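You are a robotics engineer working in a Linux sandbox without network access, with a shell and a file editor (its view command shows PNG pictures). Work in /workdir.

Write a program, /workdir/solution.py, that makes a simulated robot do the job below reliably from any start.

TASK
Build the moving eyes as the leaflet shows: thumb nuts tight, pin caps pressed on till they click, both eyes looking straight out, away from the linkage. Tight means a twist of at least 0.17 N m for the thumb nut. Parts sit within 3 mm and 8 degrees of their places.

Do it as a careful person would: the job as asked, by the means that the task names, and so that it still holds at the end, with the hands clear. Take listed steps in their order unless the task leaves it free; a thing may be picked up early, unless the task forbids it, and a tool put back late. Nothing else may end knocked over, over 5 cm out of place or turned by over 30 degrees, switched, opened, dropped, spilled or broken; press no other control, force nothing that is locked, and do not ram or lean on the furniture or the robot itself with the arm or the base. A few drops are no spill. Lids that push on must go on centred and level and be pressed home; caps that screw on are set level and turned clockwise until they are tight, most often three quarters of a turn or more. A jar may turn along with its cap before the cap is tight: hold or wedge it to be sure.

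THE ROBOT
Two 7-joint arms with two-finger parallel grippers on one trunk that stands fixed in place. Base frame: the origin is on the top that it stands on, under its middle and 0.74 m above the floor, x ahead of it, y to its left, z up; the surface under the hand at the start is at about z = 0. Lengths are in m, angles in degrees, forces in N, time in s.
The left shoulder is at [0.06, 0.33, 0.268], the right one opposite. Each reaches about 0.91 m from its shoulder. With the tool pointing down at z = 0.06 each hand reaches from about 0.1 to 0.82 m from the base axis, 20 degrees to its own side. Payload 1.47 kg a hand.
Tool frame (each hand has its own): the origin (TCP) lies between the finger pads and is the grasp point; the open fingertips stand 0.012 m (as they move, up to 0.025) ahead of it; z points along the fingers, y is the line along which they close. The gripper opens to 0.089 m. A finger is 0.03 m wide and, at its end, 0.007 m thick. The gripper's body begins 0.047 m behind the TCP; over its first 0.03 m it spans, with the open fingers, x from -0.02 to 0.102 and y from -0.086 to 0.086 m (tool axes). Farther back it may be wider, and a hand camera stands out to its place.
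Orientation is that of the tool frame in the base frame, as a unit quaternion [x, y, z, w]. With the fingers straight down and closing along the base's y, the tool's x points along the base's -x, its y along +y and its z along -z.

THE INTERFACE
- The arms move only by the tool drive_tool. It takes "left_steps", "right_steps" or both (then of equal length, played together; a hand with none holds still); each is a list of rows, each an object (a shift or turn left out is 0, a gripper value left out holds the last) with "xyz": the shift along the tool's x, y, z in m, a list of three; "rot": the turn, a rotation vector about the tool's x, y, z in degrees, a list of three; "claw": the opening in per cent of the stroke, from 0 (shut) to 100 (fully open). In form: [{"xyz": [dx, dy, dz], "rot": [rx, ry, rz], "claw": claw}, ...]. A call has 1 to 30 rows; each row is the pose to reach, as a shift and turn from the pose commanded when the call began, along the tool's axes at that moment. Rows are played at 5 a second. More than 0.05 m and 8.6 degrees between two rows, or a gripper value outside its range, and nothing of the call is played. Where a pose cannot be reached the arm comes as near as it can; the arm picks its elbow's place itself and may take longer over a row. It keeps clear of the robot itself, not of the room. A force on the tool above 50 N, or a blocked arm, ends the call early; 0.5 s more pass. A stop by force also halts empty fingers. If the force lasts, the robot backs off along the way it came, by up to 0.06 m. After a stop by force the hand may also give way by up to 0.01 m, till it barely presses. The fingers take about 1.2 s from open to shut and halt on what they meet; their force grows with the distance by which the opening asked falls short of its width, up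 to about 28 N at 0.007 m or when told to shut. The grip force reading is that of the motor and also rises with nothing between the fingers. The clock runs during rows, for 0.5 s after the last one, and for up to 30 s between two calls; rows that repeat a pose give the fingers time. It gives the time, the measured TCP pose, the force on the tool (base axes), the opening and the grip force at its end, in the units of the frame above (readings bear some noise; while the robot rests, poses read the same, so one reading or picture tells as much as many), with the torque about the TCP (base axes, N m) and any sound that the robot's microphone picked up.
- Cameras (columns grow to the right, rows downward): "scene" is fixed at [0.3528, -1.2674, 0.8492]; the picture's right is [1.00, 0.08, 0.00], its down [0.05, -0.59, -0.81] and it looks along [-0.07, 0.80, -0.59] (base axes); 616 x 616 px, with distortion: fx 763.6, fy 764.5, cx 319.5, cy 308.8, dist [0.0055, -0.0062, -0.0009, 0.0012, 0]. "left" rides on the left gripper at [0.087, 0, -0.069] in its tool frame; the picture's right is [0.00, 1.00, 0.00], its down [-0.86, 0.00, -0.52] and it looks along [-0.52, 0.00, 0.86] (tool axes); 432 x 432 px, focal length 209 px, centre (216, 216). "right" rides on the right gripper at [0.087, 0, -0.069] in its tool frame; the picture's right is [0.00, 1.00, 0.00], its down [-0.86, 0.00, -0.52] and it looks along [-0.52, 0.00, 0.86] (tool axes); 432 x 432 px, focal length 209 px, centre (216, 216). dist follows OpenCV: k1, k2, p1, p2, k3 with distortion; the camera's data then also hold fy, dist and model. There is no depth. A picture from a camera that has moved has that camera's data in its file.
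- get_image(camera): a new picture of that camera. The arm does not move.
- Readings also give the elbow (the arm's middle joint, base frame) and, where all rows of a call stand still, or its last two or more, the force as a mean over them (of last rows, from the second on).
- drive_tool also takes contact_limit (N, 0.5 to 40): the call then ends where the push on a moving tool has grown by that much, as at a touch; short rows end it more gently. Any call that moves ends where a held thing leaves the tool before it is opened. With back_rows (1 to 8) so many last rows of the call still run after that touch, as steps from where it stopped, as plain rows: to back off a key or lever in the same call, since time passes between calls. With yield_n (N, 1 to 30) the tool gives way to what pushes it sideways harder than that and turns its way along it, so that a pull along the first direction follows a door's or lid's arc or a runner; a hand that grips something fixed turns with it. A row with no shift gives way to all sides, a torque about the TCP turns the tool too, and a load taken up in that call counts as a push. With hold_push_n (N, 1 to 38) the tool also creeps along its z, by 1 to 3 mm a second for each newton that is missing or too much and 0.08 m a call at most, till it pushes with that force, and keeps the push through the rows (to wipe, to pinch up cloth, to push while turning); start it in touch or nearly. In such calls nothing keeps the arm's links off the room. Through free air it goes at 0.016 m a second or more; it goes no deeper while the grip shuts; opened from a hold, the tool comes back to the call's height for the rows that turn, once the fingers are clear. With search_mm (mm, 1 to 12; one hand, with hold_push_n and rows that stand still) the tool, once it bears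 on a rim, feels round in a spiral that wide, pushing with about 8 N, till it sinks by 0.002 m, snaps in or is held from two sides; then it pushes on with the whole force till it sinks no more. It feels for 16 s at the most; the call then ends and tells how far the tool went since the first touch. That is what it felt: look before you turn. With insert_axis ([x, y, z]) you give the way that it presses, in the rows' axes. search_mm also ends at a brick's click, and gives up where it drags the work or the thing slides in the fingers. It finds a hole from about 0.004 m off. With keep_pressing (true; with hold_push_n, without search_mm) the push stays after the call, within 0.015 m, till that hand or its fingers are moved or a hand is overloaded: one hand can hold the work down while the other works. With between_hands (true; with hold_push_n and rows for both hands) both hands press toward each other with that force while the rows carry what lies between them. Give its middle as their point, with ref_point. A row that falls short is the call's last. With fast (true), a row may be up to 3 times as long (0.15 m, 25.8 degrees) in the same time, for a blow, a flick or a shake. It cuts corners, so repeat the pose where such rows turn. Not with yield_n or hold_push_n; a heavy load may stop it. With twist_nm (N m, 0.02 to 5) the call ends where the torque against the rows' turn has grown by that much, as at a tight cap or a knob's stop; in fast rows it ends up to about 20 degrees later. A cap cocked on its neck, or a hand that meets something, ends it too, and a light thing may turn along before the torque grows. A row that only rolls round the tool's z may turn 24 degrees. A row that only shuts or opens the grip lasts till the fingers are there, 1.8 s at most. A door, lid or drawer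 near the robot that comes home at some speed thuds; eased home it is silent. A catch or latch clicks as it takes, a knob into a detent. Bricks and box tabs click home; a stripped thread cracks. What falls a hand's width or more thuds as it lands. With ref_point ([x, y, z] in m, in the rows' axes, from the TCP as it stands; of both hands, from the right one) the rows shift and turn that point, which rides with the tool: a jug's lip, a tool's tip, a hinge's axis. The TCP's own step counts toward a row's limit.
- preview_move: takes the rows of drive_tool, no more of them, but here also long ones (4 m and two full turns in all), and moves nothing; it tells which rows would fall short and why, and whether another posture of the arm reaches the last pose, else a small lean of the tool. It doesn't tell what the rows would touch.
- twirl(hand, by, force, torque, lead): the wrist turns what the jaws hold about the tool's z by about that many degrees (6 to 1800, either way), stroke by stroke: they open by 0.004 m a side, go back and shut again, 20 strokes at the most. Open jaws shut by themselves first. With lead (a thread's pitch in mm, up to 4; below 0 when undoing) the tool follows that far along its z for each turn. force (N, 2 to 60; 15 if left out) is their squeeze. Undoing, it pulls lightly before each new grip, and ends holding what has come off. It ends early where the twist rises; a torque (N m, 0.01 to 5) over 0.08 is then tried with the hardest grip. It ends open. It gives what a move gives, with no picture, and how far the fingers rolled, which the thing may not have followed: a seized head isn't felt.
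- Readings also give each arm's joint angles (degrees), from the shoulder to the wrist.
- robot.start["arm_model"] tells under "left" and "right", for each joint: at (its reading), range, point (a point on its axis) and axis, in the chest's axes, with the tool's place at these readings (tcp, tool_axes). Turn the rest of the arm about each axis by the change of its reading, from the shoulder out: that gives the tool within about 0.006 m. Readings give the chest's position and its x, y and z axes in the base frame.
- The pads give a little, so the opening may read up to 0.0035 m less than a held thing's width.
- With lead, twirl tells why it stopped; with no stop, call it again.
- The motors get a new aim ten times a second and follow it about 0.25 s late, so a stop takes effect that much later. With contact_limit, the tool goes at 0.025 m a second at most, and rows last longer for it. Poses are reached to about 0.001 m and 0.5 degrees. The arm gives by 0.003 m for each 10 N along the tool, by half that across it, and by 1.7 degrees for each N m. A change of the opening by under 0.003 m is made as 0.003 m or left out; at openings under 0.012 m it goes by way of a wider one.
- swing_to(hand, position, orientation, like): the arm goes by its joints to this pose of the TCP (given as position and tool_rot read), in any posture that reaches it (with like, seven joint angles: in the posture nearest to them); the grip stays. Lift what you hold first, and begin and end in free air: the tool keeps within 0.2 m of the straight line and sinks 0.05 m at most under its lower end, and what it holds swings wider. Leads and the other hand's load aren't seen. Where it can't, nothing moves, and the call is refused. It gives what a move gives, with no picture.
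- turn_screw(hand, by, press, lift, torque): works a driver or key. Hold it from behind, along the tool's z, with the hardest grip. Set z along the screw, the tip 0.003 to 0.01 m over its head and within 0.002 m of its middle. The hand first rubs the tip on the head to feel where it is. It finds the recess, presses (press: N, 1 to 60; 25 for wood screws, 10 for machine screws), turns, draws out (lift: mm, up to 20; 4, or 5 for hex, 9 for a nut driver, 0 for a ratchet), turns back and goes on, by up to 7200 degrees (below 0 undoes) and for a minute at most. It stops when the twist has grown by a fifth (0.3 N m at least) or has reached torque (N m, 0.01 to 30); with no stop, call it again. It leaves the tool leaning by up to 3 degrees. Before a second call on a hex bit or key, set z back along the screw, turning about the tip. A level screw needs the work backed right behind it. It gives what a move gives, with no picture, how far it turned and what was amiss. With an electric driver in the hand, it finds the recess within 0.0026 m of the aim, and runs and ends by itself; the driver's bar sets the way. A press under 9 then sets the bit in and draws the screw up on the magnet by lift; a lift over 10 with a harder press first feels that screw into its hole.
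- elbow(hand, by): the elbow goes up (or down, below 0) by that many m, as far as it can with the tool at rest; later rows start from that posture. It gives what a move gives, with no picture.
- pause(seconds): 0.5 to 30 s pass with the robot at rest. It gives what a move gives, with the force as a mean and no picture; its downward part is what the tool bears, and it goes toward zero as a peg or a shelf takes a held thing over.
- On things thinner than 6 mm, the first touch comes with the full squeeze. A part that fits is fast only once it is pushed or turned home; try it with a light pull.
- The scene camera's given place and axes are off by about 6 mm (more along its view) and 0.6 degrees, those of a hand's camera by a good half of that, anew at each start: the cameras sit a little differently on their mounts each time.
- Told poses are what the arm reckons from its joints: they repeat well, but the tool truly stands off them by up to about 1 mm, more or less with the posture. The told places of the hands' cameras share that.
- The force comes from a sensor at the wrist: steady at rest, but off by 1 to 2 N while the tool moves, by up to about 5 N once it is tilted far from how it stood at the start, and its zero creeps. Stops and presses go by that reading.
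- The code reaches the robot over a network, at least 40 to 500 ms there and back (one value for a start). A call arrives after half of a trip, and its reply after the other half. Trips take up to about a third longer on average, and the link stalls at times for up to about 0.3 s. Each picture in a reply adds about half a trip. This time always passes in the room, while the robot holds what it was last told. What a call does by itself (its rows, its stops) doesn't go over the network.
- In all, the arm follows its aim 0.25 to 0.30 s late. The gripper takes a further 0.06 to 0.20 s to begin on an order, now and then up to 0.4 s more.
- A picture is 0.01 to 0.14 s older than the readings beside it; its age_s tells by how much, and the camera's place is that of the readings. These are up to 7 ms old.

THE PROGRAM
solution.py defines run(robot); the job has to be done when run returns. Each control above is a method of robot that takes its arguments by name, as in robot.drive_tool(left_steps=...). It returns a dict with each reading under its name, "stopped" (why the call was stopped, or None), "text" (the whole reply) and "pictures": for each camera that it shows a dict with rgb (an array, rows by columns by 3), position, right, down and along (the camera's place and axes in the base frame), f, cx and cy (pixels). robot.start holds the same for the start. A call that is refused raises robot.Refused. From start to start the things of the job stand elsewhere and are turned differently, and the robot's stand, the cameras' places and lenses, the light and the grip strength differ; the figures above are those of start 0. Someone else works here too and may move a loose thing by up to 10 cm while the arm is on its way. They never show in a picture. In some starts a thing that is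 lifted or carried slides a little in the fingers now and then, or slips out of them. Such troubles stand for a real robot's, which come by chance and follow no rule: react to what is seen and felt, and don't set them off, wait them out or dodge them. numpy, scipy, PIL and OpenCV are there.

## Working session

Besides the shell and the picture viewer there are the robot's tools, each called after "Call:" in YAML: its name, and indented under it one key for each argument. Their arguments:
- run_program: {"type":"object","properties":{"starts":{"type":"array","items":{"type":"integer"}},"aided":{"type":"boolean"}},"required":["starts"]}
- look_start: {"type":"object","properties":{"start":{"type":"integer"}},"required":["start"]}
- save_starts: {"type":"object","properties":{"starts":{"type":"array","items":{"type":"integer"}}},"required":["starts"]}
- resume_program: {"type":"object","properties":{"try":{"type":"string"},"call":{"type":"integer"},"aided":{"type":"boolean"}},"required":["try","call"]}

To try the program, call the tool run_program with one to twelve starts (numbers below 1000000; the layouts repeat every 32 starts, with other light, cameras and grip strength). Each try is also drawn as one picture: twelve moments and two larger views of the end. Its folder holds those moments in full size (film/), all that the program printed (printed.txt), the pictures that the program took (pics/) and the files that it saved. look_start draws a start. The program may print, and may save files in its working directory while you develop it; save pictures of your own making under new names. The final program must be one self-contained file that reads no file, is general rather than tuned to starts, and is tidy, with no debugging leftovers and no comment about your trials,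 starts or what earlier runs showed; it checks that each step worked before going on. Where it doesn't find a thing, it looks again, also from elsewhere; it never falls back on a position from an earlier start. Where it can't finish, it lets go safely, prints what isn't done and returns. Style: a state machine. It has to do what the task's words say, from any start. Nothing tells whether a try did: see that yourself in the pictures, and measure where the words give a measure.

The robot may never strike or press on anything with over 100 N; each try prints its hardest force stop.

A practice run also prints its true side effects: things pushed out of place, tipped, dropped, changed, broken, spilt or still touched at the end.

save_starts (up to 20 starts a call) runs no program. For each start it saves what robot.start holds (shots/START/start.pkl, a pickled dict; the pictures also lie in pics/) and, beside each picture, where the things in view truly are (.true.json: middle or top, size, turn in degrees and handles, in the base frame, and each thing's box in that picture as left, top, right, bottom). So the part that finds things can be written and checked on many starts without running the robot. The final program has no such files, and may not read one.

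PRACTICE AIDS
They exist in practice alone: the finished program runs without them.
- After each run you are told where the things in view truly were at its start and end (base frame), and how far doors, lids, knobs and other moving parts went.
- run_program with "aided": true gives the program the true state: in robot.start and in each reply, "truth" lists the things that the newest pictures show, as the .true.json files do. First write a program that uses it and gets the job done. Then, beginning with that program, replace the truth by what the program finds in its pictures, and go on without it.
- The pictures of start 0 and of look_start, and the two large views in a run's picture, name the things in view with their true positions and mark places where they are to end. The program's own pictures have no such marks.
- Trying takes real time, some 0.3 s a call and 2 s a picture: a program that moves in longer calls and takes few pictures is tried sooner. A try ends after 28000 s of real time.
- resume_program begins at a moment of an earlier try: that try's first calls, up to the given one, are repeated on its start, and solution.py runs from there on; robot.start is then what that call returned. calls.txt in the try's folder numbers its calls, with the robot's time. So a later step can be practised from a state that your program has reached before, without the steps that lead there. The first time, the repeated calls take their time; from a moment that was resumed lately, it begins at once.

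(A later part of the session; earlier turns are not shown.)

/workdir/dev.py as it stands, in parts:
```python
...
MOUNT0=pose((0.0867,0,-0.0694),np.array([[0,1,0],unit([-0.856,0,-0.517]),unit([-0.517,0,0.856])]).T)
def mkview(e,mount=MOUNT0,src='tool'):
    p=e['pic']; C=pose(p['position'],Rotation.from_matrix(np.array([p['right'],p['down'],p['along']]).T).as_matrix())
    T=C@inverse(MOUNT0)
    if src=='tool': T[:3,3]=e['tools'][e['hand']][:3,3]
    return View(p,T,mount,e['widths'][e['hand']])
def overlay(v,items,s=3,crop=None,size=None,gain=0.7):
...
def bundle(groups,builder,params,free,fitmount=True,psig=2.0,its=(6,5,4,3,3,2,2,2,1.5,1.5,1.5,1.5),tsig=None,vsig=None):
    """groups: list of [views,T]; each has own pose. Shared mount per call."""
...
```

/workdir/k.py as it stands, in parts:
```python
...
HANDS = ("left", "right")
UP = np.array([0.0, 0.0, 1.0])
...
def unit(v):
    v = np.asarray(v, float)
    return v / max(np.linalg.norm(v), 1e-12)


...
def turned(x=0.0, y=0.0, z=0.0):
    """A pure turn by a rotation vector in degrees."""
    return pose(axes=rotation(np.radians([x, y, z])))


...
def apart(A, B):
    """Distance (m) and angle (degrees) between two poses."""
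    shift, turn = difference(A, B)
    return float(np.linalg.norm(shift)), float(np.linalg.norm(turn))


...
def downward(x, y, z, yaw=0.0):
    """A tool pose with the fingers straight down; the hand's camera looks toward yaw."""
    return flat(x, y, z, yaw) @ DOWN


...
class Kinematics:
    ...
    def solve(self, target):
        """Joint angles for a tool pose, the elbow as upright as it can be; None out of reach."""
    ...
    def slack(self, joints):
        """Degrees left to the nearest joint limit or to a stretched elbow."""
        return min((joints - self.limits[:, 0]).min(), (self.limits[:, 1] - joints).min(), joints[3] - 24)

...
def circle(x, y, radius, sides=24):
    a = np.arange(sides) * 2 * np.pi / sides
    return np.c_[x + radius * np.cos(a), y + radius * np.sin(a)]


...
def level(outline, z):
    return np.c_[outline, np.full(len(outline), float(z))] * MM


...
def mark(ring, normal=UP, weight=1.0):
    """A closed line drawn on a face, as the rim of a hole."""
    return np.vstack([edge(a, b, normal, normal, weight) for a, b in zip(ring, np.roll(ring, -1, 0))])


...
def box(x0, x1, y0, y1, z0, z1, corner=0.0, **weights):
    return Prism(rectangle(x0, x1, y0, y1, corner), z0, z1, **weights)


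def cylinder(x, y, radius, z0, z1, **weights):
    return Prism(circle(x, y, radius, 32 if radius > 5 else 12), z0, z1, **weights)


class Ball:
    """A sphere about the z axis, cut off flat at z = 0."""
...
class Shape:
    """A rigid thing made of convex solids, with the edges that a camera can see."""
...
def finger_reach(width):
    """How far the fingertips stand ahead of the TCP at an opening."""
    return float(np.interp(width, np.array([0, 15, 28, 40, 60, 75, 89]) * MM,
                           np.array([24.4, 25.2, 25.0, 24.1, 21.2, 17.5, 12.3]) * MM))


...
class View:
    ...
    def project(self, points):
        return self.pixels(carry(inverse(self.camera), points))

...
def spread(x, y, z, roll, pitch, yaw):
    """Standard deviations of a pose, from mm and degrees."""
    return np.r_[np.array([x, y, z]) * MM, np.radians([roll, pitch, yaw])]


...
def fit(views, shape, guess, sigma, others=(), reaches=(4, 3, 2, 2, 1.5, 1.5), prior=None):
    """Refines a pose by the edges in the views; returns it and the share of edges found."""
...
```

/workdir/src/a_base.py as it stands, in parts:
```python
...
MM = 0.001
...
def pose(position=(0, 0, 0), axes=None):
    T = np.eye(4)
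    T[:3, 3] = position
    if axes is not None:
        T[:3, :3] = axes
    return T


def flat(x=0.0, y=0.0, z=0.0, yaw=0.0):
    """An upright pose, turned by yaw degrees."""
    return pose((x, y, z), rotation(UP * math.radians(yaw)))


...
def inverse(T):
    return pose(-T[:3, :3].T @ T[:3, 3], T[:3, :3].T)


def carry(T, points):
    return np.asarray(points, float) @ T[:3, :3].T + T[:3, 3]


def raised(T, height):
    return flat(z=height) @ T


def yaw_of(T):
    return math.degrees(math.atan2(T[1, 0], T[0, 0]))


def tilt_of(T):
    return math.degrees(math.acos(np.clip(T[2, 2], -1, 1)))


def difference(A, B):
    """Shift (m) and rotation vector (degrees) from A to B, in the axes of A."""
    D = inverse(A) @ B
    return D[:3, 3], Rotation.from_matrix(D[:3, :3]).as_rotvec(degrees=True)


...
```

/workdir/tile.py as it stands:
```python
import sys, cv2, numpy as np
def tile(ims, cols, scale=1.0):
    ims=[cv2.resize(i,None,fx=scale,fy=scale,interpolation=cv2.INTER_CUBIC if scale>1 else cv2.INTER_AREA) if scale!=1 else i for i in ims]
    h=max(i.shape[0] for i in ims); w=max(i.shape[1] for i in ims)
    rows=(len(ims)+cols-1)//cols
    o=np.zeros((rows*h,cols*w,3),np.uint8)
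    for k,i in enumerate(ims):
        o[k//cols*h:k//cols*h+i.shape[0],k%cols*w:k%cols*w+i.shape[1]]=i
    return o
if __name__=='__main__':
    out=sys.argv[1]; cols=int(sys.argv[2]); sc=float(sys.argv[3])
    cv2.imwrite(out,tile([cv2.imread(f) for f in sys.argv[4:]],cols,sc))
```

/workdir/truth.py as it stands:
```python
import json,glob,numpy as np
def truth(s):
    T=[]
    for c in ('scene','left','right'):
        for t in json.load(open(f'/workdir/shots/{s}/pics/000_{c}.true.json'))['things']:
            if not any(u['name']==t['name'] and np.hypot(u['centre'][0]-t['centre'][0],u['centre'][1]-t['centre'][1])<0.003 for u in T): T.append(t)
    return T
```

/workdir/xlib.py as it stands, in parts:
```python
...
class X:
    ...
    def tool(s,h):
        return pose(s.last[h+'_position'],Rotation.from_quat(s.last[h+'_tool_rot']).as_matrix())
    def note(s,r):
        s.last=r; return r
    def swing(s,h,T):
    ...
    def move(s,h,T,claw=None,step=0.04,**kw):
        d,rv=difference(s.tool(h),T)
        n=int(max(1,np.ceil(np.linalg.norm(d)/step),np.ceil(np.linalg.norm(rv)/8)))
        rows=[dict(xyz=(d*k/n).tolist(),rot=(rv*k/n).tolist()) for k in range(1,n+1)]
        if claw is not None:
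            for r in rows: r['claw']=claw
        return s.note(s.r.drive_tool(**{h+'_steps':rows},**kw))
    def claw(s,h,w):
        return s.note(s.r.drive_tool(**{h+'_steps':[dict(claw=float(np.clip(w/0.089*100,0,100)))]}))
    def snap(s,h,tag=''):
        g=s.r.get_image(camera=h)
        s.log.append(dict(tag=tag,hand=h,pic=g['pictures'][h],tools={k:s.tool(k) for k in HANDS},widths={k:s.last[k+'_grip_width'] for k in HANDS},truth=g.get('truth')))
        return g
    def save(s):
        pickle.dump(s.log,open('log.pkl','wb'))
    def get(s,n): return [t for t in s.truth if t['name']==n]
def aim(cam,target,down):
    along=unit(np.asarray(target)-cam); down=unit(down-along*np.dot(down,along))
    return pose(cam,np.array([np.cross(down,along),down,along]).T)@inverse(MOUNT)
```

View /workdir/tmp/a.png

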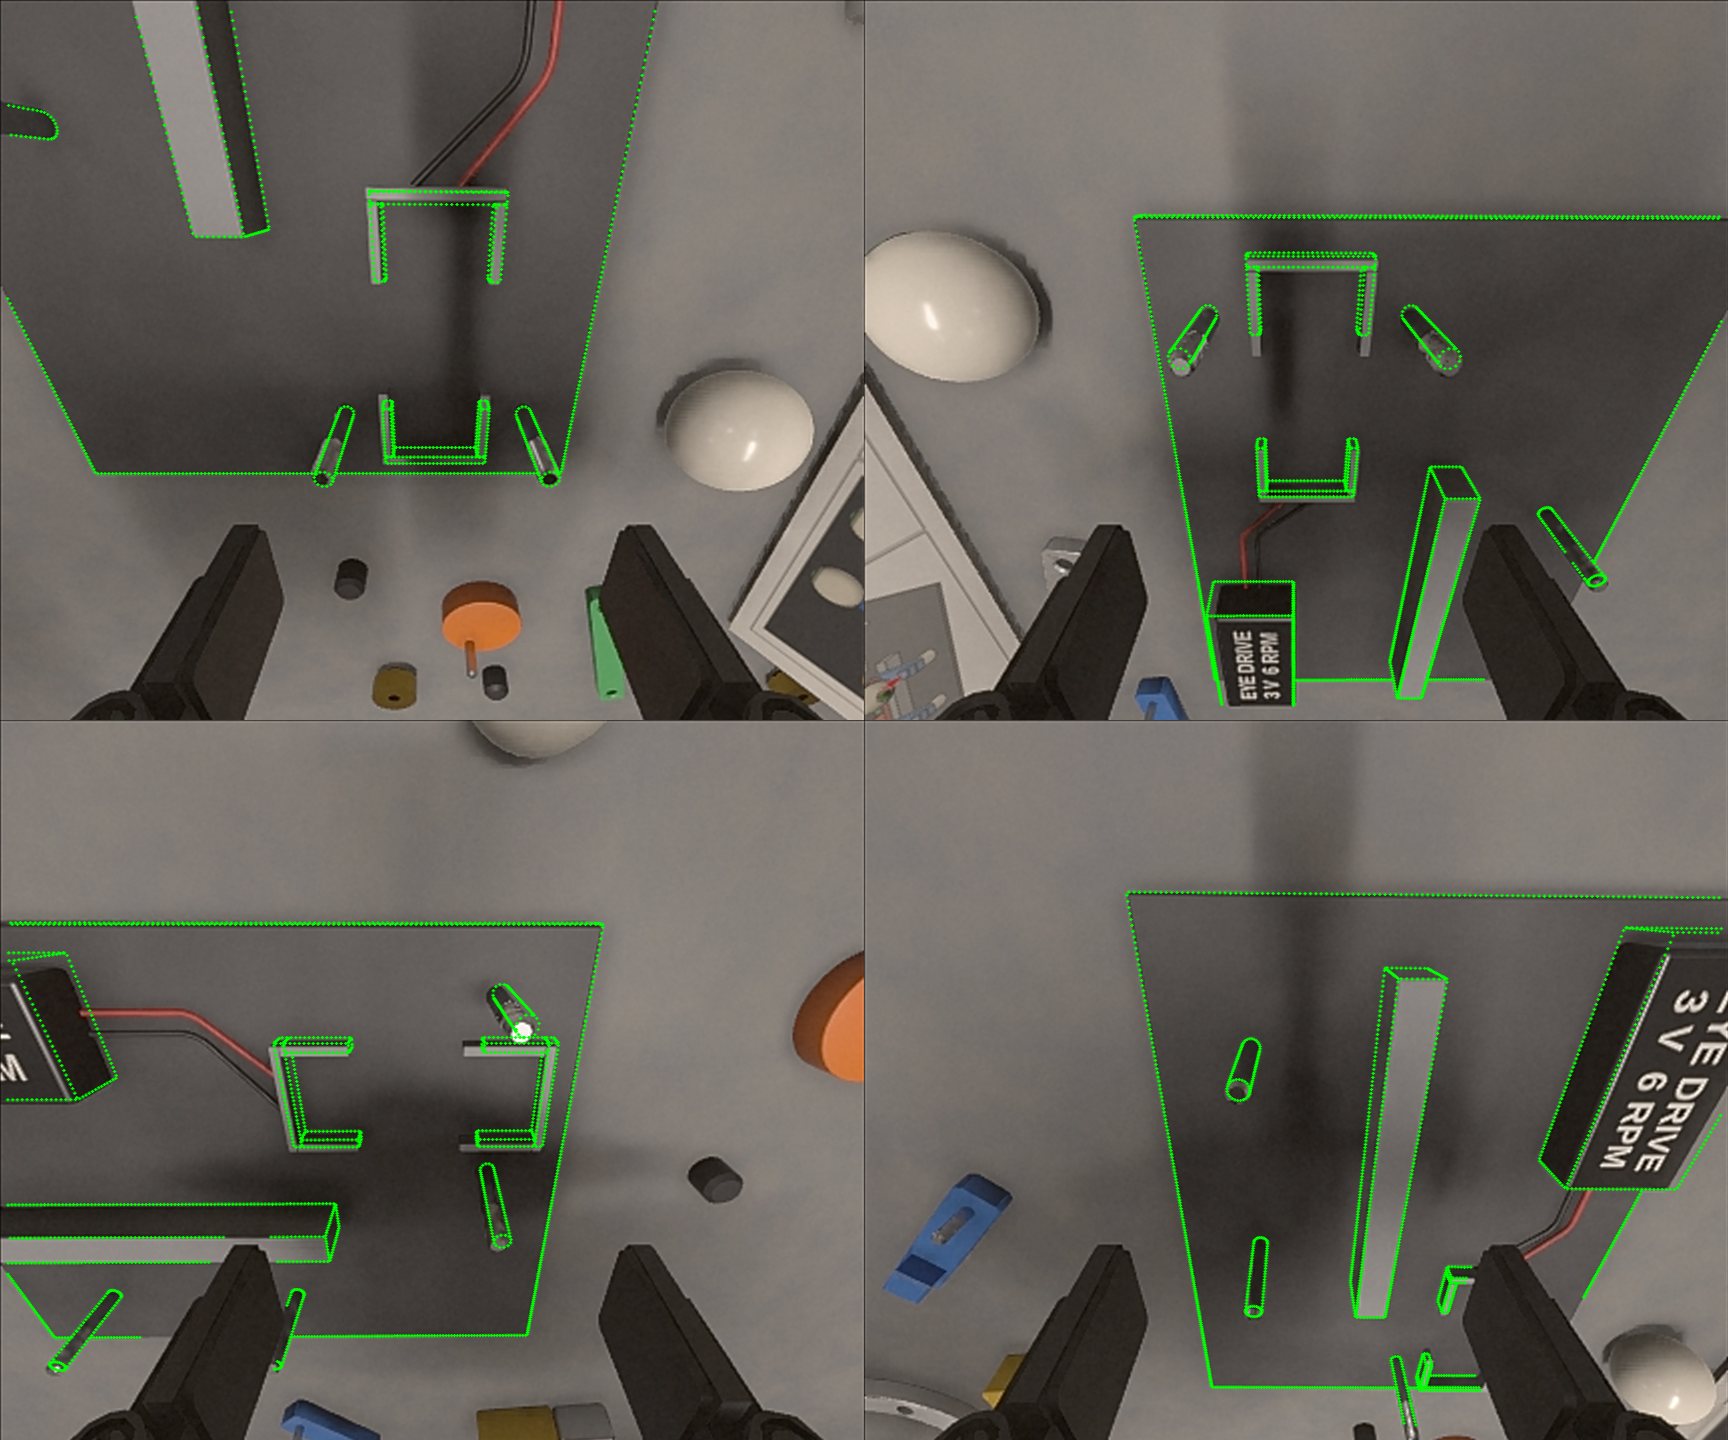

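```bash
cd /workdir; cat > m1.py <<'EOF'
from dev import *
import sys
L=pickle.load(open('runs/008_start13/log.pkl','rb'))
def plate(hx,hy,t,rx0,rx1,ry0,ry1,rz,cx0,cx1,cy0,cy1,cw,cl,cl2,cz,px0,px1,py,pr,pz,sx,sy0,sy1,sr,sz,bx0,bx1,by0,by1,bz):
    S=[box(-hx,hx,-hy,hy,0,t),box(rx0,rx1,ry0,ry1,t,rz,foot=0.3),box(bx0,bx1,by0,by1,t,bz,top=0.3,side=0.3,foot=0.3)]
    S+=[box(cx0,cx0+cw,cy0,cy1,t,cz,foot=0.2),box(cx1-cw,cx1,cy0,cy1,t,cz,foot=0.2)]
    for y0,y1 in ((cy0,cy0+cw),(cy1-cw,cy1)):
        S+=[box(cx0+cw,cx0+cl,y0,y1,t,cz,foot=0.2),box(cx1-cl2,cx1-cw,y0,y1,t,cz,foot=0.2)]
    S+=[cylinder(x,py,pr,t,pz) for x in (px0,px1)]+[cylinder(sx,y,sr,t,sz) for y in (sy0,sy1)]
    return Shape(S)
P=dict(hx=112.5,hy=86.5,t=8,rx0=-95.3,rx1=30.4,ry0=-18.5,ry1=-6.6,rz=26,cx0=21.2,cx1=103.7,cy0=21.3,cy1=56,cw=3,cl=21,cl2=25,cz=16,px0=-72.5,px1=7.7,py=-56.6,pr=2.8,pz=41.5,sx=86,sy0=8.7,sy1=68.8,sr=3,sz=47,bx0=-104.5,bx1=-32.6,by0=44,by1=79,bz=25)
M=pickle.load(open('tmp/mount13r.pkl','rb'))
V=[mkview(e,raised(M,0.0005)) for e in L if e['tag']=='plate']
g=[V,flat(0.34545,-0.14925,0,-90)]
P=bundle([g],plate,P,[k for k in P if k!='t'],its=(3,3,3,2,2,2,2,1.5,1.5,1.5,1.5,1.5),tsig=spread(10,10,0.01,0.3,0.3,10))
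print(g[1][:3,3]*1000,yaw_of(g[1]),tilt_of(g[1]),V[0].mount[:3,3]*1000,difference(MOUNT0,V[0].mount)[1])
sh=plate(**P)
Ms=Shape(sh.solids[3:9]+sh.solids[11:]); Ps=Shape(sh.solids[9:10])
ims=[overlay(V[i],[(Ms,g[1])],crop='auto',size=560) for i in (7,9,10)]+[overlay(V[i],[(Ps,g[1])],crop='auto',size=280) for i in (15,16,17,18)]
cv2.imwrite('tmp/a.png',np.vstack([tile(ims[:3],3),tile(ims[3:]+ims[3:5],6)]))
pickle.dump(V[0].mount,open('tmp/mount13r2.pkl','wb'))
ims=[]
for e in L:
    if e['tag'] in('room','plate'): continue
    v=mkview(e,V[0].mount if e['hand']=='right' else MOUNT0)
    c=min([t for t in e['truth'] if t['name']==e['tag']],key=lambda t:np.linalg.norm(np.array(t['centre'])-v.tool[:3,3]))
    p=v.project(np.array(c['centre'])); z=carry(inverse(v.camera),c['centre'])[2]; r=209*(max(c['size'])*0.62+0.006)/z; s=110/r
    ims.append(cv2.warpAffine((255*(v.rgb[...,::-1]/230.).clip(0,1)**.7).astype(np.uint8),np.array([[s,0,110-s*p[0]],[0,s,110-s*p[1]]]),(220,220),flags=cv2.INTER_CUBIC))
cv2.imwrite('tmp/b.png',tile(ims,8))
EOF
python3 m1.py
```

```text
hx=112.48(0.03) hy=86.48(0.02) rx0=-95.21(0.08) rx1=30.37(0.08) ry0=-18.40(0.03) ry1=-6.64(0.03) rz=26.07(0.05) cx0=20.00(0.04) cx1=103.03(0.05) cy0=20.95(0.04) cy1=55.99(0.04) cw=2.84(0.03) cl=22.79(0.10) cl2=24.79(0.18) cz=15.26(0.06) px0=-72.42(0.06) px1=7.46(0.06) py=-56.38(0.04) pr=2.96(0.03) pz=42.50(0.10) sx=85.60(0.06) sy0=8.45(0.06) sy1=68.54(0.08) sr=2.91(0.03) sz=47.83(0.18) bx0=-104.58(0.17) bx1=-32.93(0.10) by0=43.77(0.08) by1=79.36(0.14) bz=25.80(0.15)
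rms,support [0.401 0.857]
[ 345.382 -149.218   -0.   ] -89.99968301608007 0.04746327302904486 [ 88.374  -2.95  -65.732] [-0.002  0.172 -0.079]
```

View /workdir/tmp/a.png

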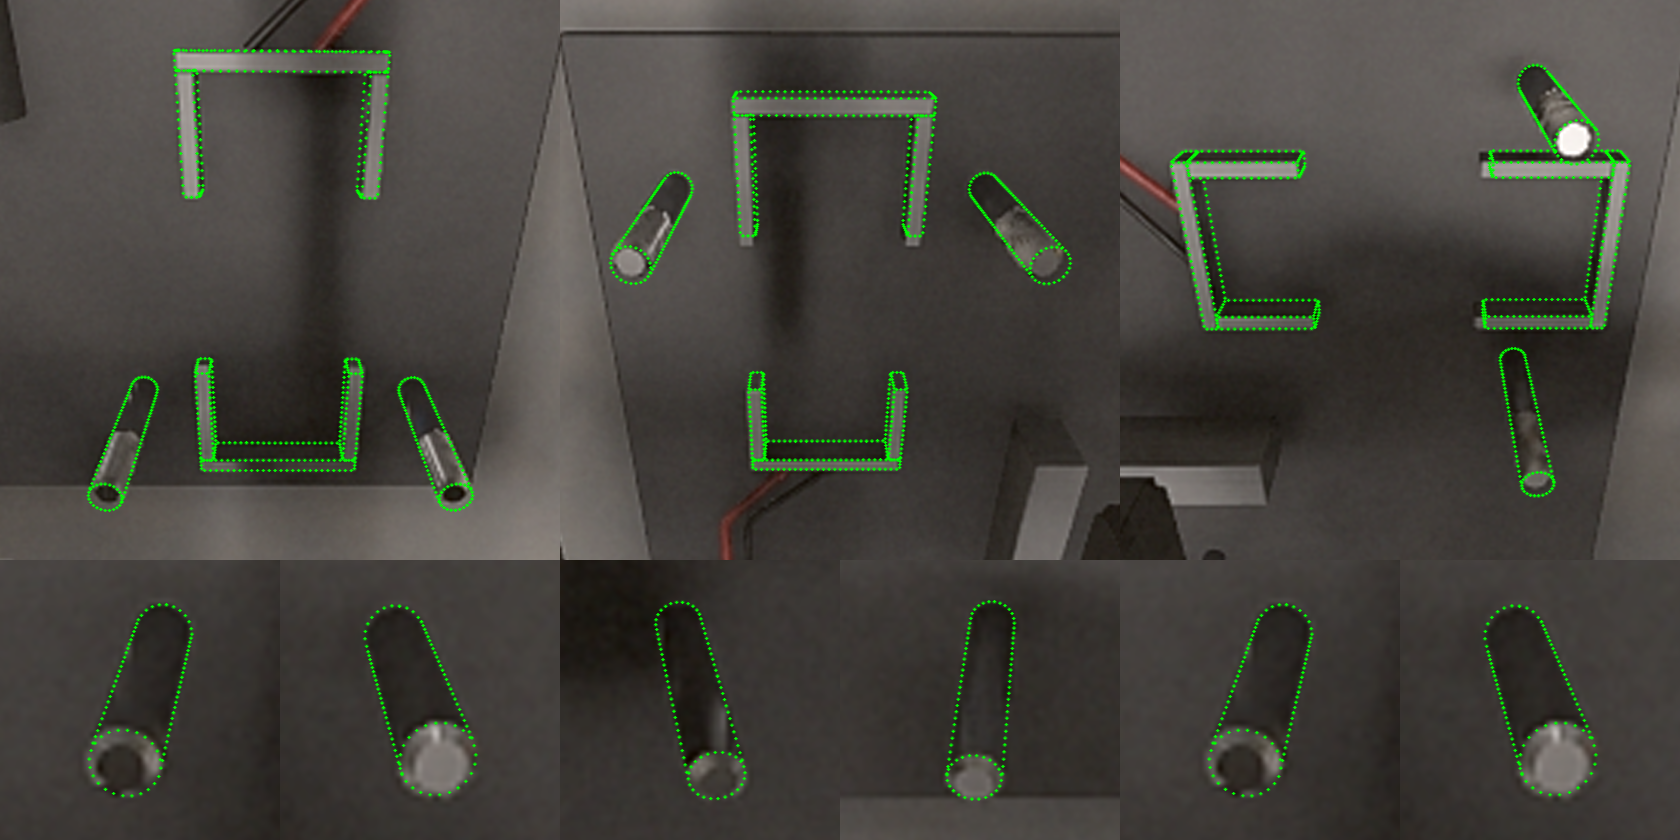

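View /workdir/tmp/b.png

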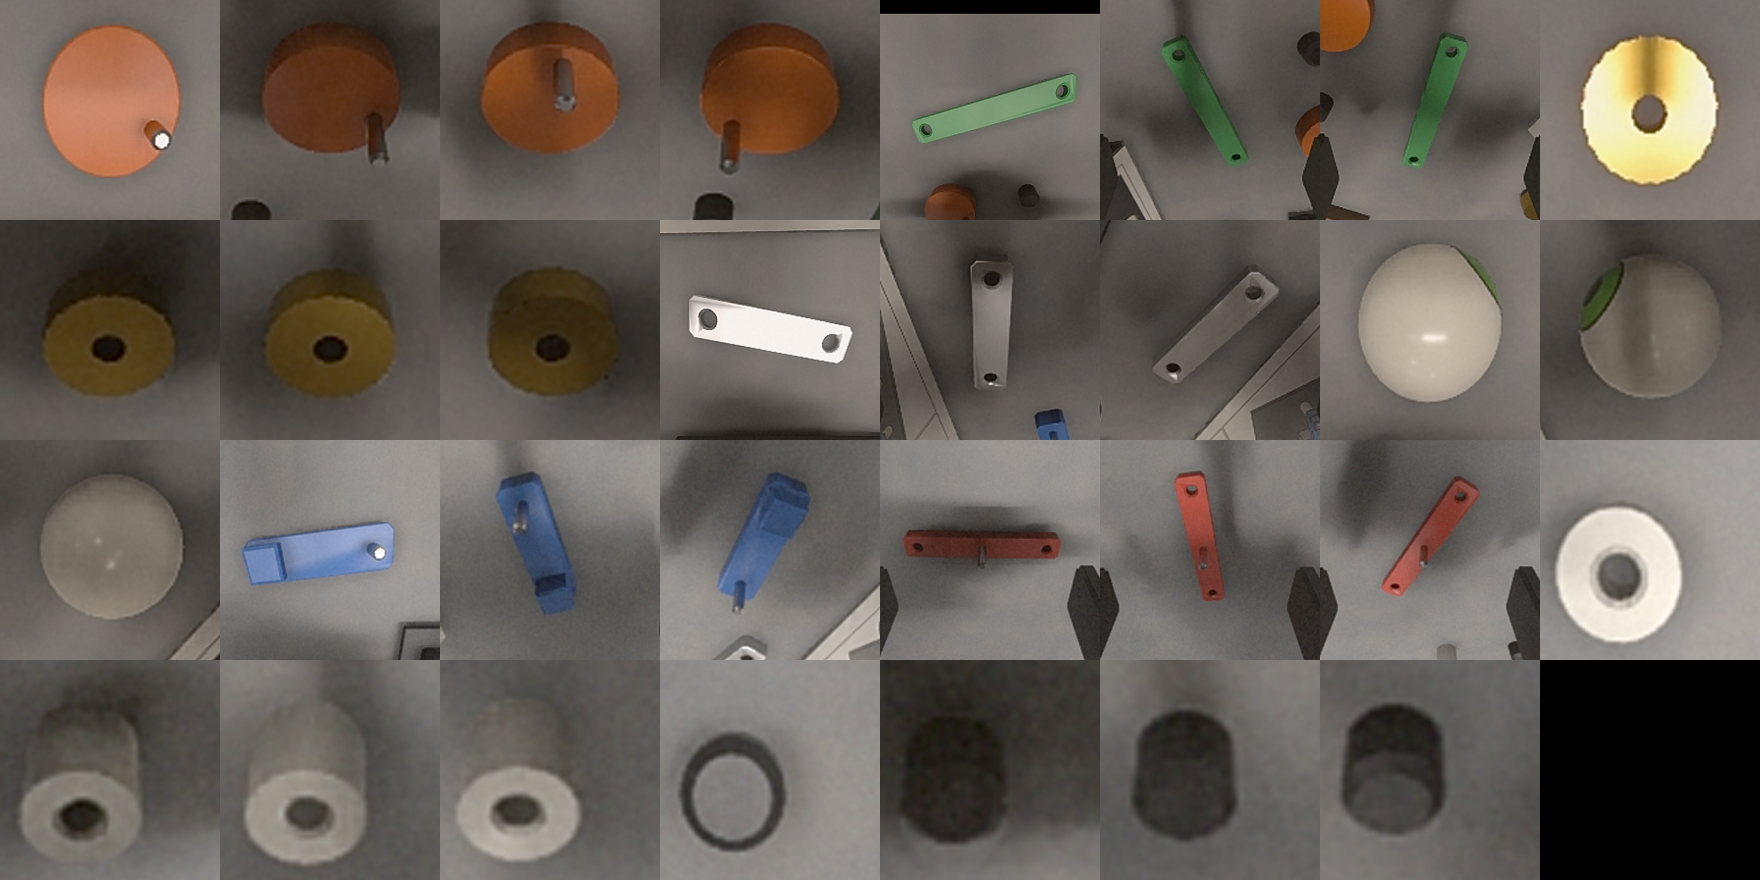

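```bash
cd /workdir; cat > pm.py <<'EOF'
from dev import *
def bar(L,W,H,c,s,hr,pin=None):
    return [box(-L/2,L/2,-W/2,W/2,0,H,c)],[mark(level(circle(x,0,hr,16),H)) for x in (-s/2,s/2)]
def link(**k): return Shape(*bar(**k))
def tie(pr,pz,**k):
    S,M=bar(**k); return Shape(S+[cylinder(0,0,pr,k['H'],pz)],M)
def lever(L,W,H,c,bx,bw,bz,px,pr,pz):
    return Shape([box(-L/2,L/2,-W/2,W/2,0,H,c),box(bx-bw/2,bx+bw/2,-bw/2,bw/2,H,bz),cylinder(px,0,pr,H,pz)])
def crank(R,H,px,pr,pz): return Shape([cylinder(0,0,R,0,H),cylinder(px,0,pr,H,pz)])
def nut(R,H,hr): return Shape([cylinder(0,0,R,0,H)],[mark(level(circle(0,0,hr,16),H))])
def cap(R,H,r2,H2): return Shape([cylinder(0,0,R,0,H),cylinder(0,0,r2,H,H2,side=0,foot=0)])
def eye(R,zc,ir,ix):
    a=np.arange(24)*np.pi/12
    return Shape([Ball(zc,R)],[mark(np.c_[np.full(24,ix),ir*np.cos(a),zc+ir*np.sin(a)]*MM,np.array([1.,0,0]))])
def motor(x0,x1,x2,W,W2,H,H2,sx,sl,sw,sz,dr,dz):
    return Shape([box(x0,x1,-W/2,W/2,0,H),box(x1,x2,-W2/2,W2/2,0,H2),cylinder(sx,0,dr,H,dz,top=.4,side=0,foot=.2),box(sx-sl/2,sx+sl/2,-sw/2,sw/2,dz,sz)])
MODELS={'green link':(link,dict(L=93,W=14,H=8,c=2,s=80,hr=3.2)),
'motor strap':(link,dict(L=78,W=18,H=8,c=2,s=60,hr=3.8)),
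'red tie bar':(tie,dict(L=96,W=16,H=8,c=2,s=80,hr=3.2,pr=2.5,pz=24)),
'blue eye lever':(lever,dict(L=63,W=18,H=10,c=2,bx=-22.5,bw=14,bz=20,px=22.5,pr=2.5,pz=26)),
'orange crank wheel':(crank,dict(R=19,H=12,px=13,pr=2.5,pz=28)),
'thumb nut':(nut,dict(R=12.3,H=13,hr=3)),
'white spacer':(nut,dict(R=9,H=18,hr=3.5)),
'pin cap':(cap,dict(R=7,H=11,r2=5.5,H2=13)),
'eyeball':(eye,dict(R=20,zc=14,ir=9.5,ix=17.6)),
'gear motor':(motor,dict(x0=-38,x1=8,x2=38,W=28,W2=27,H=22,H2=22,sx=-22,sl=8,sw=5.5,sz=33,dr=9,dz=24))}
EOF
cat > m2.py <<'EOF'
from pm import *
L=pickle.load(open('runs/008_start13/log.pkl','rb'))
MR=raised(pickle.load(open('tmp/mount13r2.pkl','rb')),-0.002)
ims=[]
def tr(e):
    return min([t for t in e['truth'] if t['name']==e['tag']],key=lambda t:np.linalg.norm(np.array(t['centre'])-e['tools'][e['hand']][:3,3]))
for n in MODELS:
    E=[e for e in L if e['tag']==n]
    if not E: continue
    b,P=MODELS[n]; t=tr(E[0]); h=E[0]['hand']
    V=[mkview(e,MR if h=='right' else MOUNT0) for e in E]
    sh=b(**P); best=None
    if h=='left':
        for dy in (0,180):
          for mz in (-3,0,3):
           for mx in (-3,0,3):
            for my in (-3,0,3):
              for v in V: v.mount=pose(np.array([mx,my,mz])*MM)@MOUNT0
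              T,s=fit(V,sh,flat(*t['centre'][:2],0,t['yaw']+dy),spread(1,1,.01,.01,.01,1),reaches=(2,))
              if best is None or s>best[0]: best=(s,T,dy,V[0].mount)
        for v in V: v.mount=best[3]
    else:
        for dy in (0,90,180,270):
            T,s=fit(V,sh,flat(*t['centre'][:2],0,t['yaw']+dy),spread(3,3,.01,.01,.01,5))
            if best is None or s>best[0]: best=(s,T,dy)
    g=[V,best[1]]; print(n,best[0],best[2])
    P=bundle([g],b,P,list(P),fitmount=h=='left',tsig=spread(3,3,.01,.01,.01,5),its=(4,4,3,3,3,2,2,2,1.5,1.5,1.5))
    print('   ',g[1][:3,3]*1000,yaw_of(g[1]),t['centre'],t['yaw'],V[0].mount[:3,3]*1000)
    ims+=[overlay(v,[(b(**P),g[1])],crop='auto',size=280) for v in V[:3:2]]
cv2.imwrite('tmp/a.png',tile(ims,6))
EOF
python3 m2.py
```

```text
green link 0.7663029653524829 180
L=92.96(0.24) W=13.94(0.08) H=8.91(0.16) c=1.85(0.25) s=78.95(0.37) hr=2.98(0.14)
rms,support [0.465 0.822]
    [ 476.942 -379.056    0.001] 105.14991789264383 [0.477, -0.379, 0.004] -75.0 [ 88.374  -2.95  -67.732]
motor strap 0.6356994468265607 0
L=77.61(0.21) W=17.37(0.08) H=9.08(0.16) c=2.34(0.21) s=59.07(0.28) hr=3.87(0.11)
rms,support [0.48  0.819]
    [493.651 -97.248   0.   ] 80.10926191082497 [0.494, -0.097, 0.004] 80.0 [ 88.374  -2.95  -67.732]
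red tie bar 0.40115042809248214 0
L=96.17(1.21) W=15.96(0.23) H=7.28(0.30) c=2.19(0.31) s=80.23(1.05) hr=2.82(0.17) pr=2.35(0.15) pz=22.85(0.52)
rms,support [0.381 0.873]
    [251.134 133.636   0.   ] 88.81370555994918 [0.251, 0.133, 0.012] 89.0 [ 90.256   3.57  -70.058]
blue eye lever 0.4117761088850026 0
L=62.44(0.35) W=17.92(0.13) H=9.28(0.57) c=2.51(0.27) bx=-22.11(0.19) bw=14.17(0.15) bz=19.05(0.59) px=22.51(0.26) pr=2.23(0.14) pz=25.57(0.73)
rms,support [0.539 0.763]
    [465.938   6.282   0.   ] -82.96575656635486 [0.466, 0.006, 0.013] -84.0 [ 87.516   1.665 -71.841]
orange crank wheel 0.7132418023010402 270
R=18.90(0.05) H=12.97(0.12) px=13.16(0.14) pr=2.48(0.08) pz=28.56(0.27)
rms,support [0.465 0.834]
    [ 408.047 -350.18     0.001] -113.7724883428759 [0.408, -0.35, 0.014] -24.0 [ 88.374  -2.95  -67.732]
thumb nut 0.5026748056603318 0
R=12.40(0.06) H=14.40(0.14) hr=3.28(0.10)
rms,support [0.409 0.8  ]
    [ 363.906 -410.703    0.   ] -15.26643529518635 [0.364, -0.411, 0.007] -14.0 [ 88.374  -2.95  -67.732]
white spacer 0.34514818709700973 180
R=8.75(0.08) H=17.80(0.59) hr=3.71(0.17)
rms,support [0.52  0.638]
    [329.413  34.206  -0.   ] -148.19530068147213 [0.33, 0.034, 0.009] 32.0 [ 84.558   3.014 -67.619]
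pin cap 0.3626156048291215 0
R=6.71(0.10) H=11.15(0.55) r2=6.01(0.19) H2=12.16(0.61)
rms,support [0.659 0.688]
    [394.147 215.412   0.   ] -164.08303902967782 [0.395, 0.215, 0.007] -164.0 [ 85.819   0.254 -72.302]
eyeball 0.47079777763960035 270
R=19.97(0.06) zc=16.68(0.17) ir=9.94(0.51) ix=17.88(0.23)
rms,support [0.352 0.87 ]
    [ 484.022 -238.786    0.   ] -47.31200350444642 [0.484, -0.239, 0.017] 43.0 [ 88.374  -2.95  -67.732]
```

View /workdir/tmp/a.png

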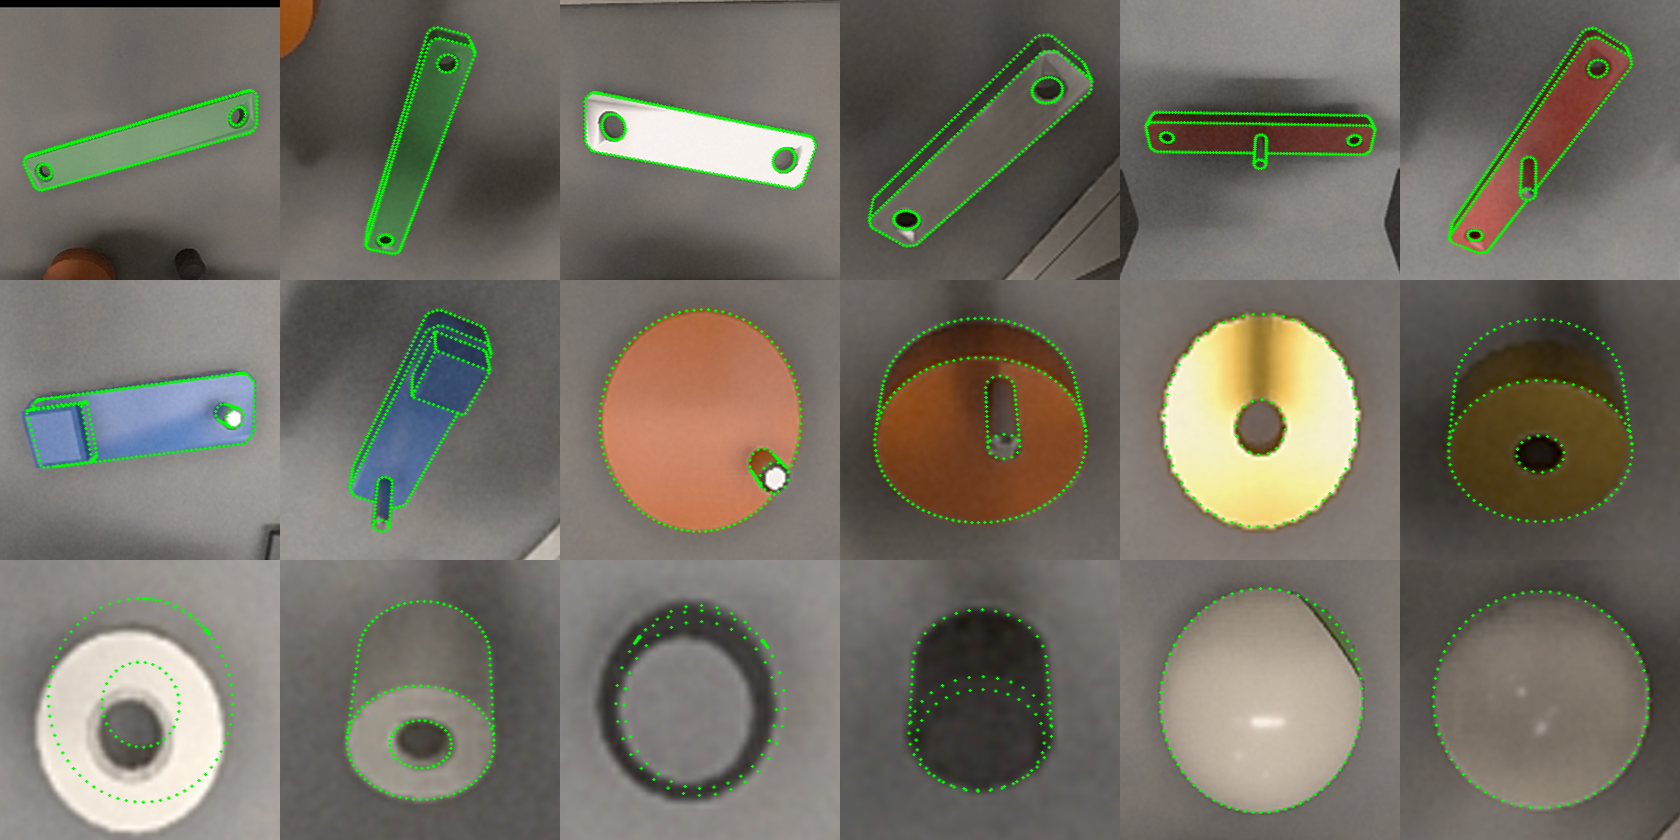

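```bash
cd /workdir; cat > e3.py <<'EOF'
def run(robot):
    x=X(robot)
    try: go(x)
    finally: x.save()
W={'orange crank wheel':38,'green link':14,'thumb nut':25,'motor strap':18,'eyeball':40,'blue eye lever':18,'red tie bar':16,'white spacer':18,'pin cap':14,'gear motor':28}
def go(x):
    park={'left':downward(0.2,0.68,0.3,40),'right':downward(0.2,-0.68,0.3,-40)}
    for h in HANDS: x.swing(h,park[h])
    for n,k,h in (('gear motor',0,'right'),('orange crank wheel',0,'right'),('thumb nut',0,'right'),('eyeball',0,'right'),('blue eye lever',0,'left'),('pin cap',0,'left'),('white spacer',0,'left'),('red tie bar',0,'left'),('green link',0,'right'),('motor strap',0,'right')):
        o='left' if h=='right' else 'right'; sg=1 if h=='right' else -1
        t=x.get(n)[k]; w=W[n]*MM; c=t['centre']; z=finger_reach(w)+(0.0015 if n!='eyeball' else 0.008)
        for yaw in (t['yaw'],t['yaw']+180):
            G=downward(c[0],c[1],z,yaw)
            q=x.K[h].solve(G)
            if q is not None and x.K[h].slack(q)>15 and x.swing(h,raised(G,0.09)): break
        else: print('skip',n); continue
        x.claw(h,w+0.014); x.snap(h,n+':above'); r=x.move(h,G,contact_limit=8,step=0.01); x.snap(h,n+':at')
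        r=x.claw(h,w-0.008); print(n,r[h+'_grip_width'],r[h+'_gripper_force'],r[h+'_ft_force'])
        x.move(h,raised(G,0.02)); x.snap(h,n+':held'); x.move(h,raised(G,0.12))
        for ang in (0,65):
            S=flat(0.38,-sg*0.04,0.24)@turned(x=sg*ang)@downward(0,0,0,-sg*90)
            if not x.swing(h,S): continue
            c0=carry(S,(0,0,0.02))
            d=unit([0,sg,0.0]) if ang==0 else unit([0,sg,-0.2])
            if ang==0:
                S=flat(0.38,-sg*0.04,0.24)@downward(0,0,0,180); x.swing(h,S@turned(z=sg*90))
            V=aim(c0+d*0.155,c0+UP*0.01,-UP)
            x.swing(o,V@pose((0,0,-0.04))); x.move(o,V); x.snap(o,n+':side')
            x.move(o,V@pose((0,0,-0.06)))
        x.swing(o,park[o])
        x.swing(h,raised(G,0.09)); x.move(h,raised(G,0.0005),contact_limit=8,step=0.01); x.claw(h,w+0.014); x.move(h,raised(G,0.1))
        x.swing(h,park[h])
EOF
cat k.py xlib.py e3.py > solution.py; python3 -c "
from truth import *
for t in truth(26): print(t['name'],t['centre'],t['yaw'])"
```

```text
eye drive plate [0.296, -0.199, 0.024] -90.0
white spacer [0.171, -0.088, 0.009] 73.0
blue eye lever [0.403, 0.143, 0.013] -32.0
eyeball [0.513, 0.103, 0.017] -172.0
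white spacer [0.369, -0.031, 0.009] -146.0
blue eye lever [0.201, 0.013, 0.013] -160.0
eyeball [0.434, -0.171, 0.017] -21.0
gear motor [0.163, -0.221, 0.017] -113.0
motor strap [0.35, -0.394, 0.004] 63.0
orange crank wheel [0.261, -0.455, 0.014] -4.0
red tie bar [0.437, -0.079, 0.012] -82.0
green link [0.257, -0.359, 0.004] -25.0
thumb nut [0.445, -0.41, 0.007] -81.0
thumb nut [0.421, -0.304, 0.007] -92.0
pin cap [0.33, 0.012, 0.007] 96.0
pin cap [0.464, 0.055, 0.007] -13.0
```

Call:
run_program:
  starts: [26]
  aided: true

```text
start 26: the program crashed; ended at 68 s after 27 calls; force stops 1, the hardest at 61 N; side effects: none; picture: runs/009_start26/film.png
truly, at the start (base frame, m): eye drive plate middle [0.296, -0.199, 0.024], turned -90.0 degrees; white spacer middle [0.171, -0.088, 0.009], turned 73.0 degrees; blue eye lever middle [0.403, 0.143, 0.013], turned -32.0 degrees; eyeball middle [0.513, 0.103, 0.017], turned -172.0 degrees; white spacer middle [0.369, -0.031, 0.009], turned -146.0 degrees; blue eye lever middle [0.201, 0.013, 0.013], turned -160.0 degrees; eyeball middle [0.434, -0.171, 0.017], turned -21.0 degrees; gear motor middle [0.163, -0.221, 0.017], turned -113.0 degrees; motor strap middle [0.35, -0.394, 0.004], turned 63.0 degrees; orange crank wheel middle [0.261, -0.455, 0.014], turned -4.0 degrees; red tie bar middle [0.437, -0.079, 0.012], turned -82.0 degrees; green link middle [0.257, -0.359, 0.004], turned -25.0 degrees; thumb nut middle [0.445, -0.41, 0.007], turned -81.0 degrees; thumb nut middle [0.421, -0.304, 0.007], turned -92.0 degrees; pin cap middle [0.33, 0.012, 0.007], turned 96.0 degrees; pin cap middle [0.464, 0.055, 0.007], turned -13.0 degrees
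truly, at the end (base frame, m): eye drive plate middle [0.296, -0.199, 0.024], turned -90.0 degrees; white spacer middle [0.171, -0.088, 0.009], turned 73.0 degrees; blue eye lever middle [0.403, 0.143, 0.013], turned -32.0 degrees; white spacer middle [0.369, -0.031, 0.009], turned -146.0 degrees; blue eye lever middle [0.201, 0.013, 0.013], turned -160.0 degrees; eyeball middle [0.434, -0.171, 0.017], turned -21.0 degrees; gear motor middle [0.163, -0.221, 0.017], turned -113.0 degrees; motor strap middle [0.35, -0.394, 0.004], turned 63.0 degrees; orange crank wheel middle [0.261, -0.455, 0.014], turned -4.0 degrees; red tie bar middle [0.437, -0.079, 0.012], turned -82.0 degrees; green link middle [0.257, -0.359, 0.004], turned -25.0 degrees; thumb nut middle [0.445, -0.41, 0.007], turned -81.0 degrees; thumb nut middle [0.421, -0.304, 0.007], turned -92.0 degrees; pin cap middle [0.33, 0.012, 0.007], turned 96.0 degrees; pin cap middle [0.464, 0.055, 0.007], turned -13.0 degrees; pin cap middle [0.178, -0.39, 0.007], turned -76.0 degrees
skip gear motor
skip orange crank wheel
thumb nut 0.0248 27.3 [0.0, -0.2, 0.4]
swing right (0.0003316624790355711, 0.22921742682830176) 3.7808816211839655 None 4.600000000000001
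no ik left [0.38   0.0412 0.1654]
refused right [ 0.38 -0.04  0.24] it found no way there; nothing moved
swing right (0.00038106049466159387, 0.2894951718121296) 6.8 None 5.800000000000004
swing right (0.2912998626844852, 72.84363320830121) 45.99372156619948 stopped (right hand): the force on the tool passed its limit at 61 N (the readings are from after the stop); the commanded pose is now the measured one 3.0999999999999943
Traceback (most recent call last):
  File "solution.py", line 503, in run
    try: go(x)
         ~~^^^
  File "solution.py", line 517, in go
    x.claw(h,w+0.014); x.snap(h,n+':above'); r=x.move(h,G,contact_limit=8,step=0.01); x.snap(h,n+':at')
                                               ~~~~~~^^^^^^^^^^^^^^^^^^^^^^^^^^^^^^^
  File "solution.py", line 488, in move
    return s.note(s.r.drive_tool(**{h+'_steps':rows},**kw))
                  ~~~~~~~~~~~~~~^^^^^^^^^^^^^^^^^^^^^^^^^^
Refused: the rows must be a list of 1 to 30 entries
```

```bash
cd /workdir; ls runs/009_start26/film; python3 tile.py tmp/a.png 2 1 runs/009_start26/film/1[01]*.png; tail -4 runs/009_start26/calls.txt
```

```text
00_0s.png
01_7s.png
02_15s.png
03_21s.png
04_27s.png
05_34s.png
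06_34s.png
07_39s.png
08_49s.png
09_54s.png
10_62s.png
11_68s.png
22 62.2 s swing_to
23 65.3 s swing_to
24 66.7 s drive_tool
25 67.0 s get_image
```

View /workdir/tmp/a.png

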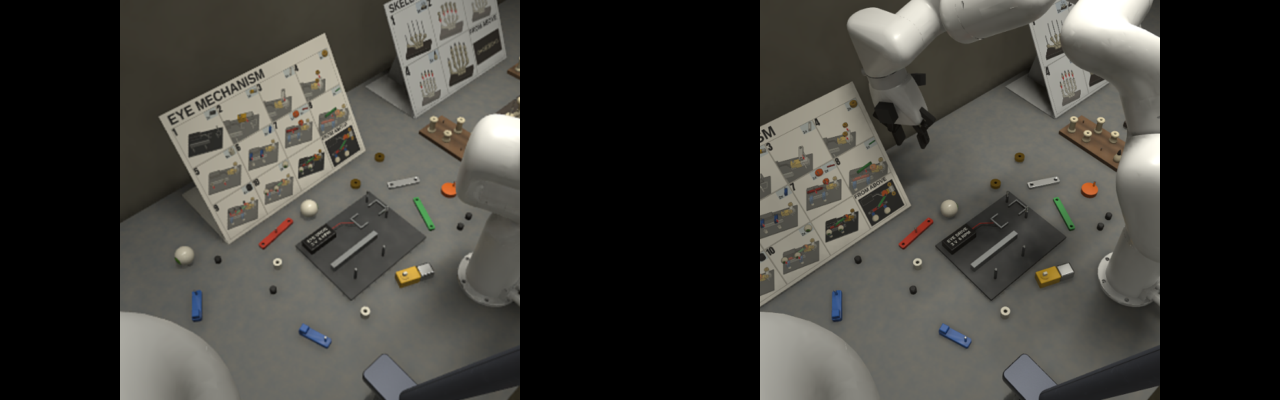

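```bash
cd /workdir; cat > e4.py <<'EOF'
def run(robot):
    x=X(robot)
    go(x)
def rows_to(T0,Ts):
    out=[]
    for T in Ts:
        d,rv=difference(T0,T); out.append(dict(xyz=d.tolist(),rot=rv.tolist()))
    return out
def go(x):
    np.set_printoptions(precision=0,suppress=True,linewidth=200)
    def rep(h,tag,T):
        q=np.array(x.last[h+'_joint angles']); c=x.K[h].solve(T)
        print(tag,q,c,np.round(apart(x.tool(h),T),3).tolist(),x.last['stopped'],x.last['t'],x.last[h+'_elbow'])
    x.move('left',downward(0.2,0.6,0.33,0)); rep('left','park',x.tool('left'))
    h='right'
    T=downward(0.4,-0.45,0.3,40); x.move(h,T); rep(h,'pre',T); x.swing(h,T); rep(h,'swung',T)
    for p in ((0.4,-0.3,0.13,60),(0.4,-0.1,0.13,90),(0.3,0.1,0.13,140),(0.3,-0.1,0.13,200),(0.35,-0.4,0.13,260),(0.35,-0.4,0.13,140),(0.2,-0.1,0.13,140),(0.2,-0.1,0.06,140),(0.4,-0.3,0.13,60)):
        T=downward(*p); x.move(h,T); rep(h,p,T)
    for hh,p in (('right',(0.163,-0.221,0.027,-113)),('right',(0.163,-0.221,0.027,67)),('right',(0.261,-0.455,0.027,-4)),('right',(0.257,-0.359,0.027,155)),('right',(0.178,-0.39,0.027,90)),('right',(0.05,-0.059,0.027,150))):
        T=downward(*p); r=x.r.preview_move(**{hh+'_steps':rows_to(x.tool(hh),[raised(T,0.1),T])}); print(p,r['text'], [k for k in r if k not in('text','stopped')])
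    r=x.note(x.r.elbow(hand=h,by=0.2)); rep(h,'elbow',x.tool(h)); print(r['text'][:200])
    x.move(h,downward(0.2,-0.68,0.3,0))
    h='left'
    x.move(h,downward(0.35,0.2,0.2,-60)); x.swing(h,x.tool(h)); rep(h,'swung',x.tool(h))
    for hh,p in (('left',(0.163,-0.221,0.027,-113)),('left',(0.163,-0.221,0.027,67)),('left',(0.261,-0.455,0.027,-4)),('left',(0.257,-0.359,0.027,-25)),('left',(0.178,-0.39,0.027,-120)),('left',(0.05,-0.059,0.027,-150))):
        T=downward(*p); r=x.r.preview_move(**{hh+'_steps':rows_to(x.tool(hh),[raised(T,0.1),T])}); print(p,r['text'])
EOF
cat k.py xlib.py e4.py > solution.py
```

```text
(no output)
```

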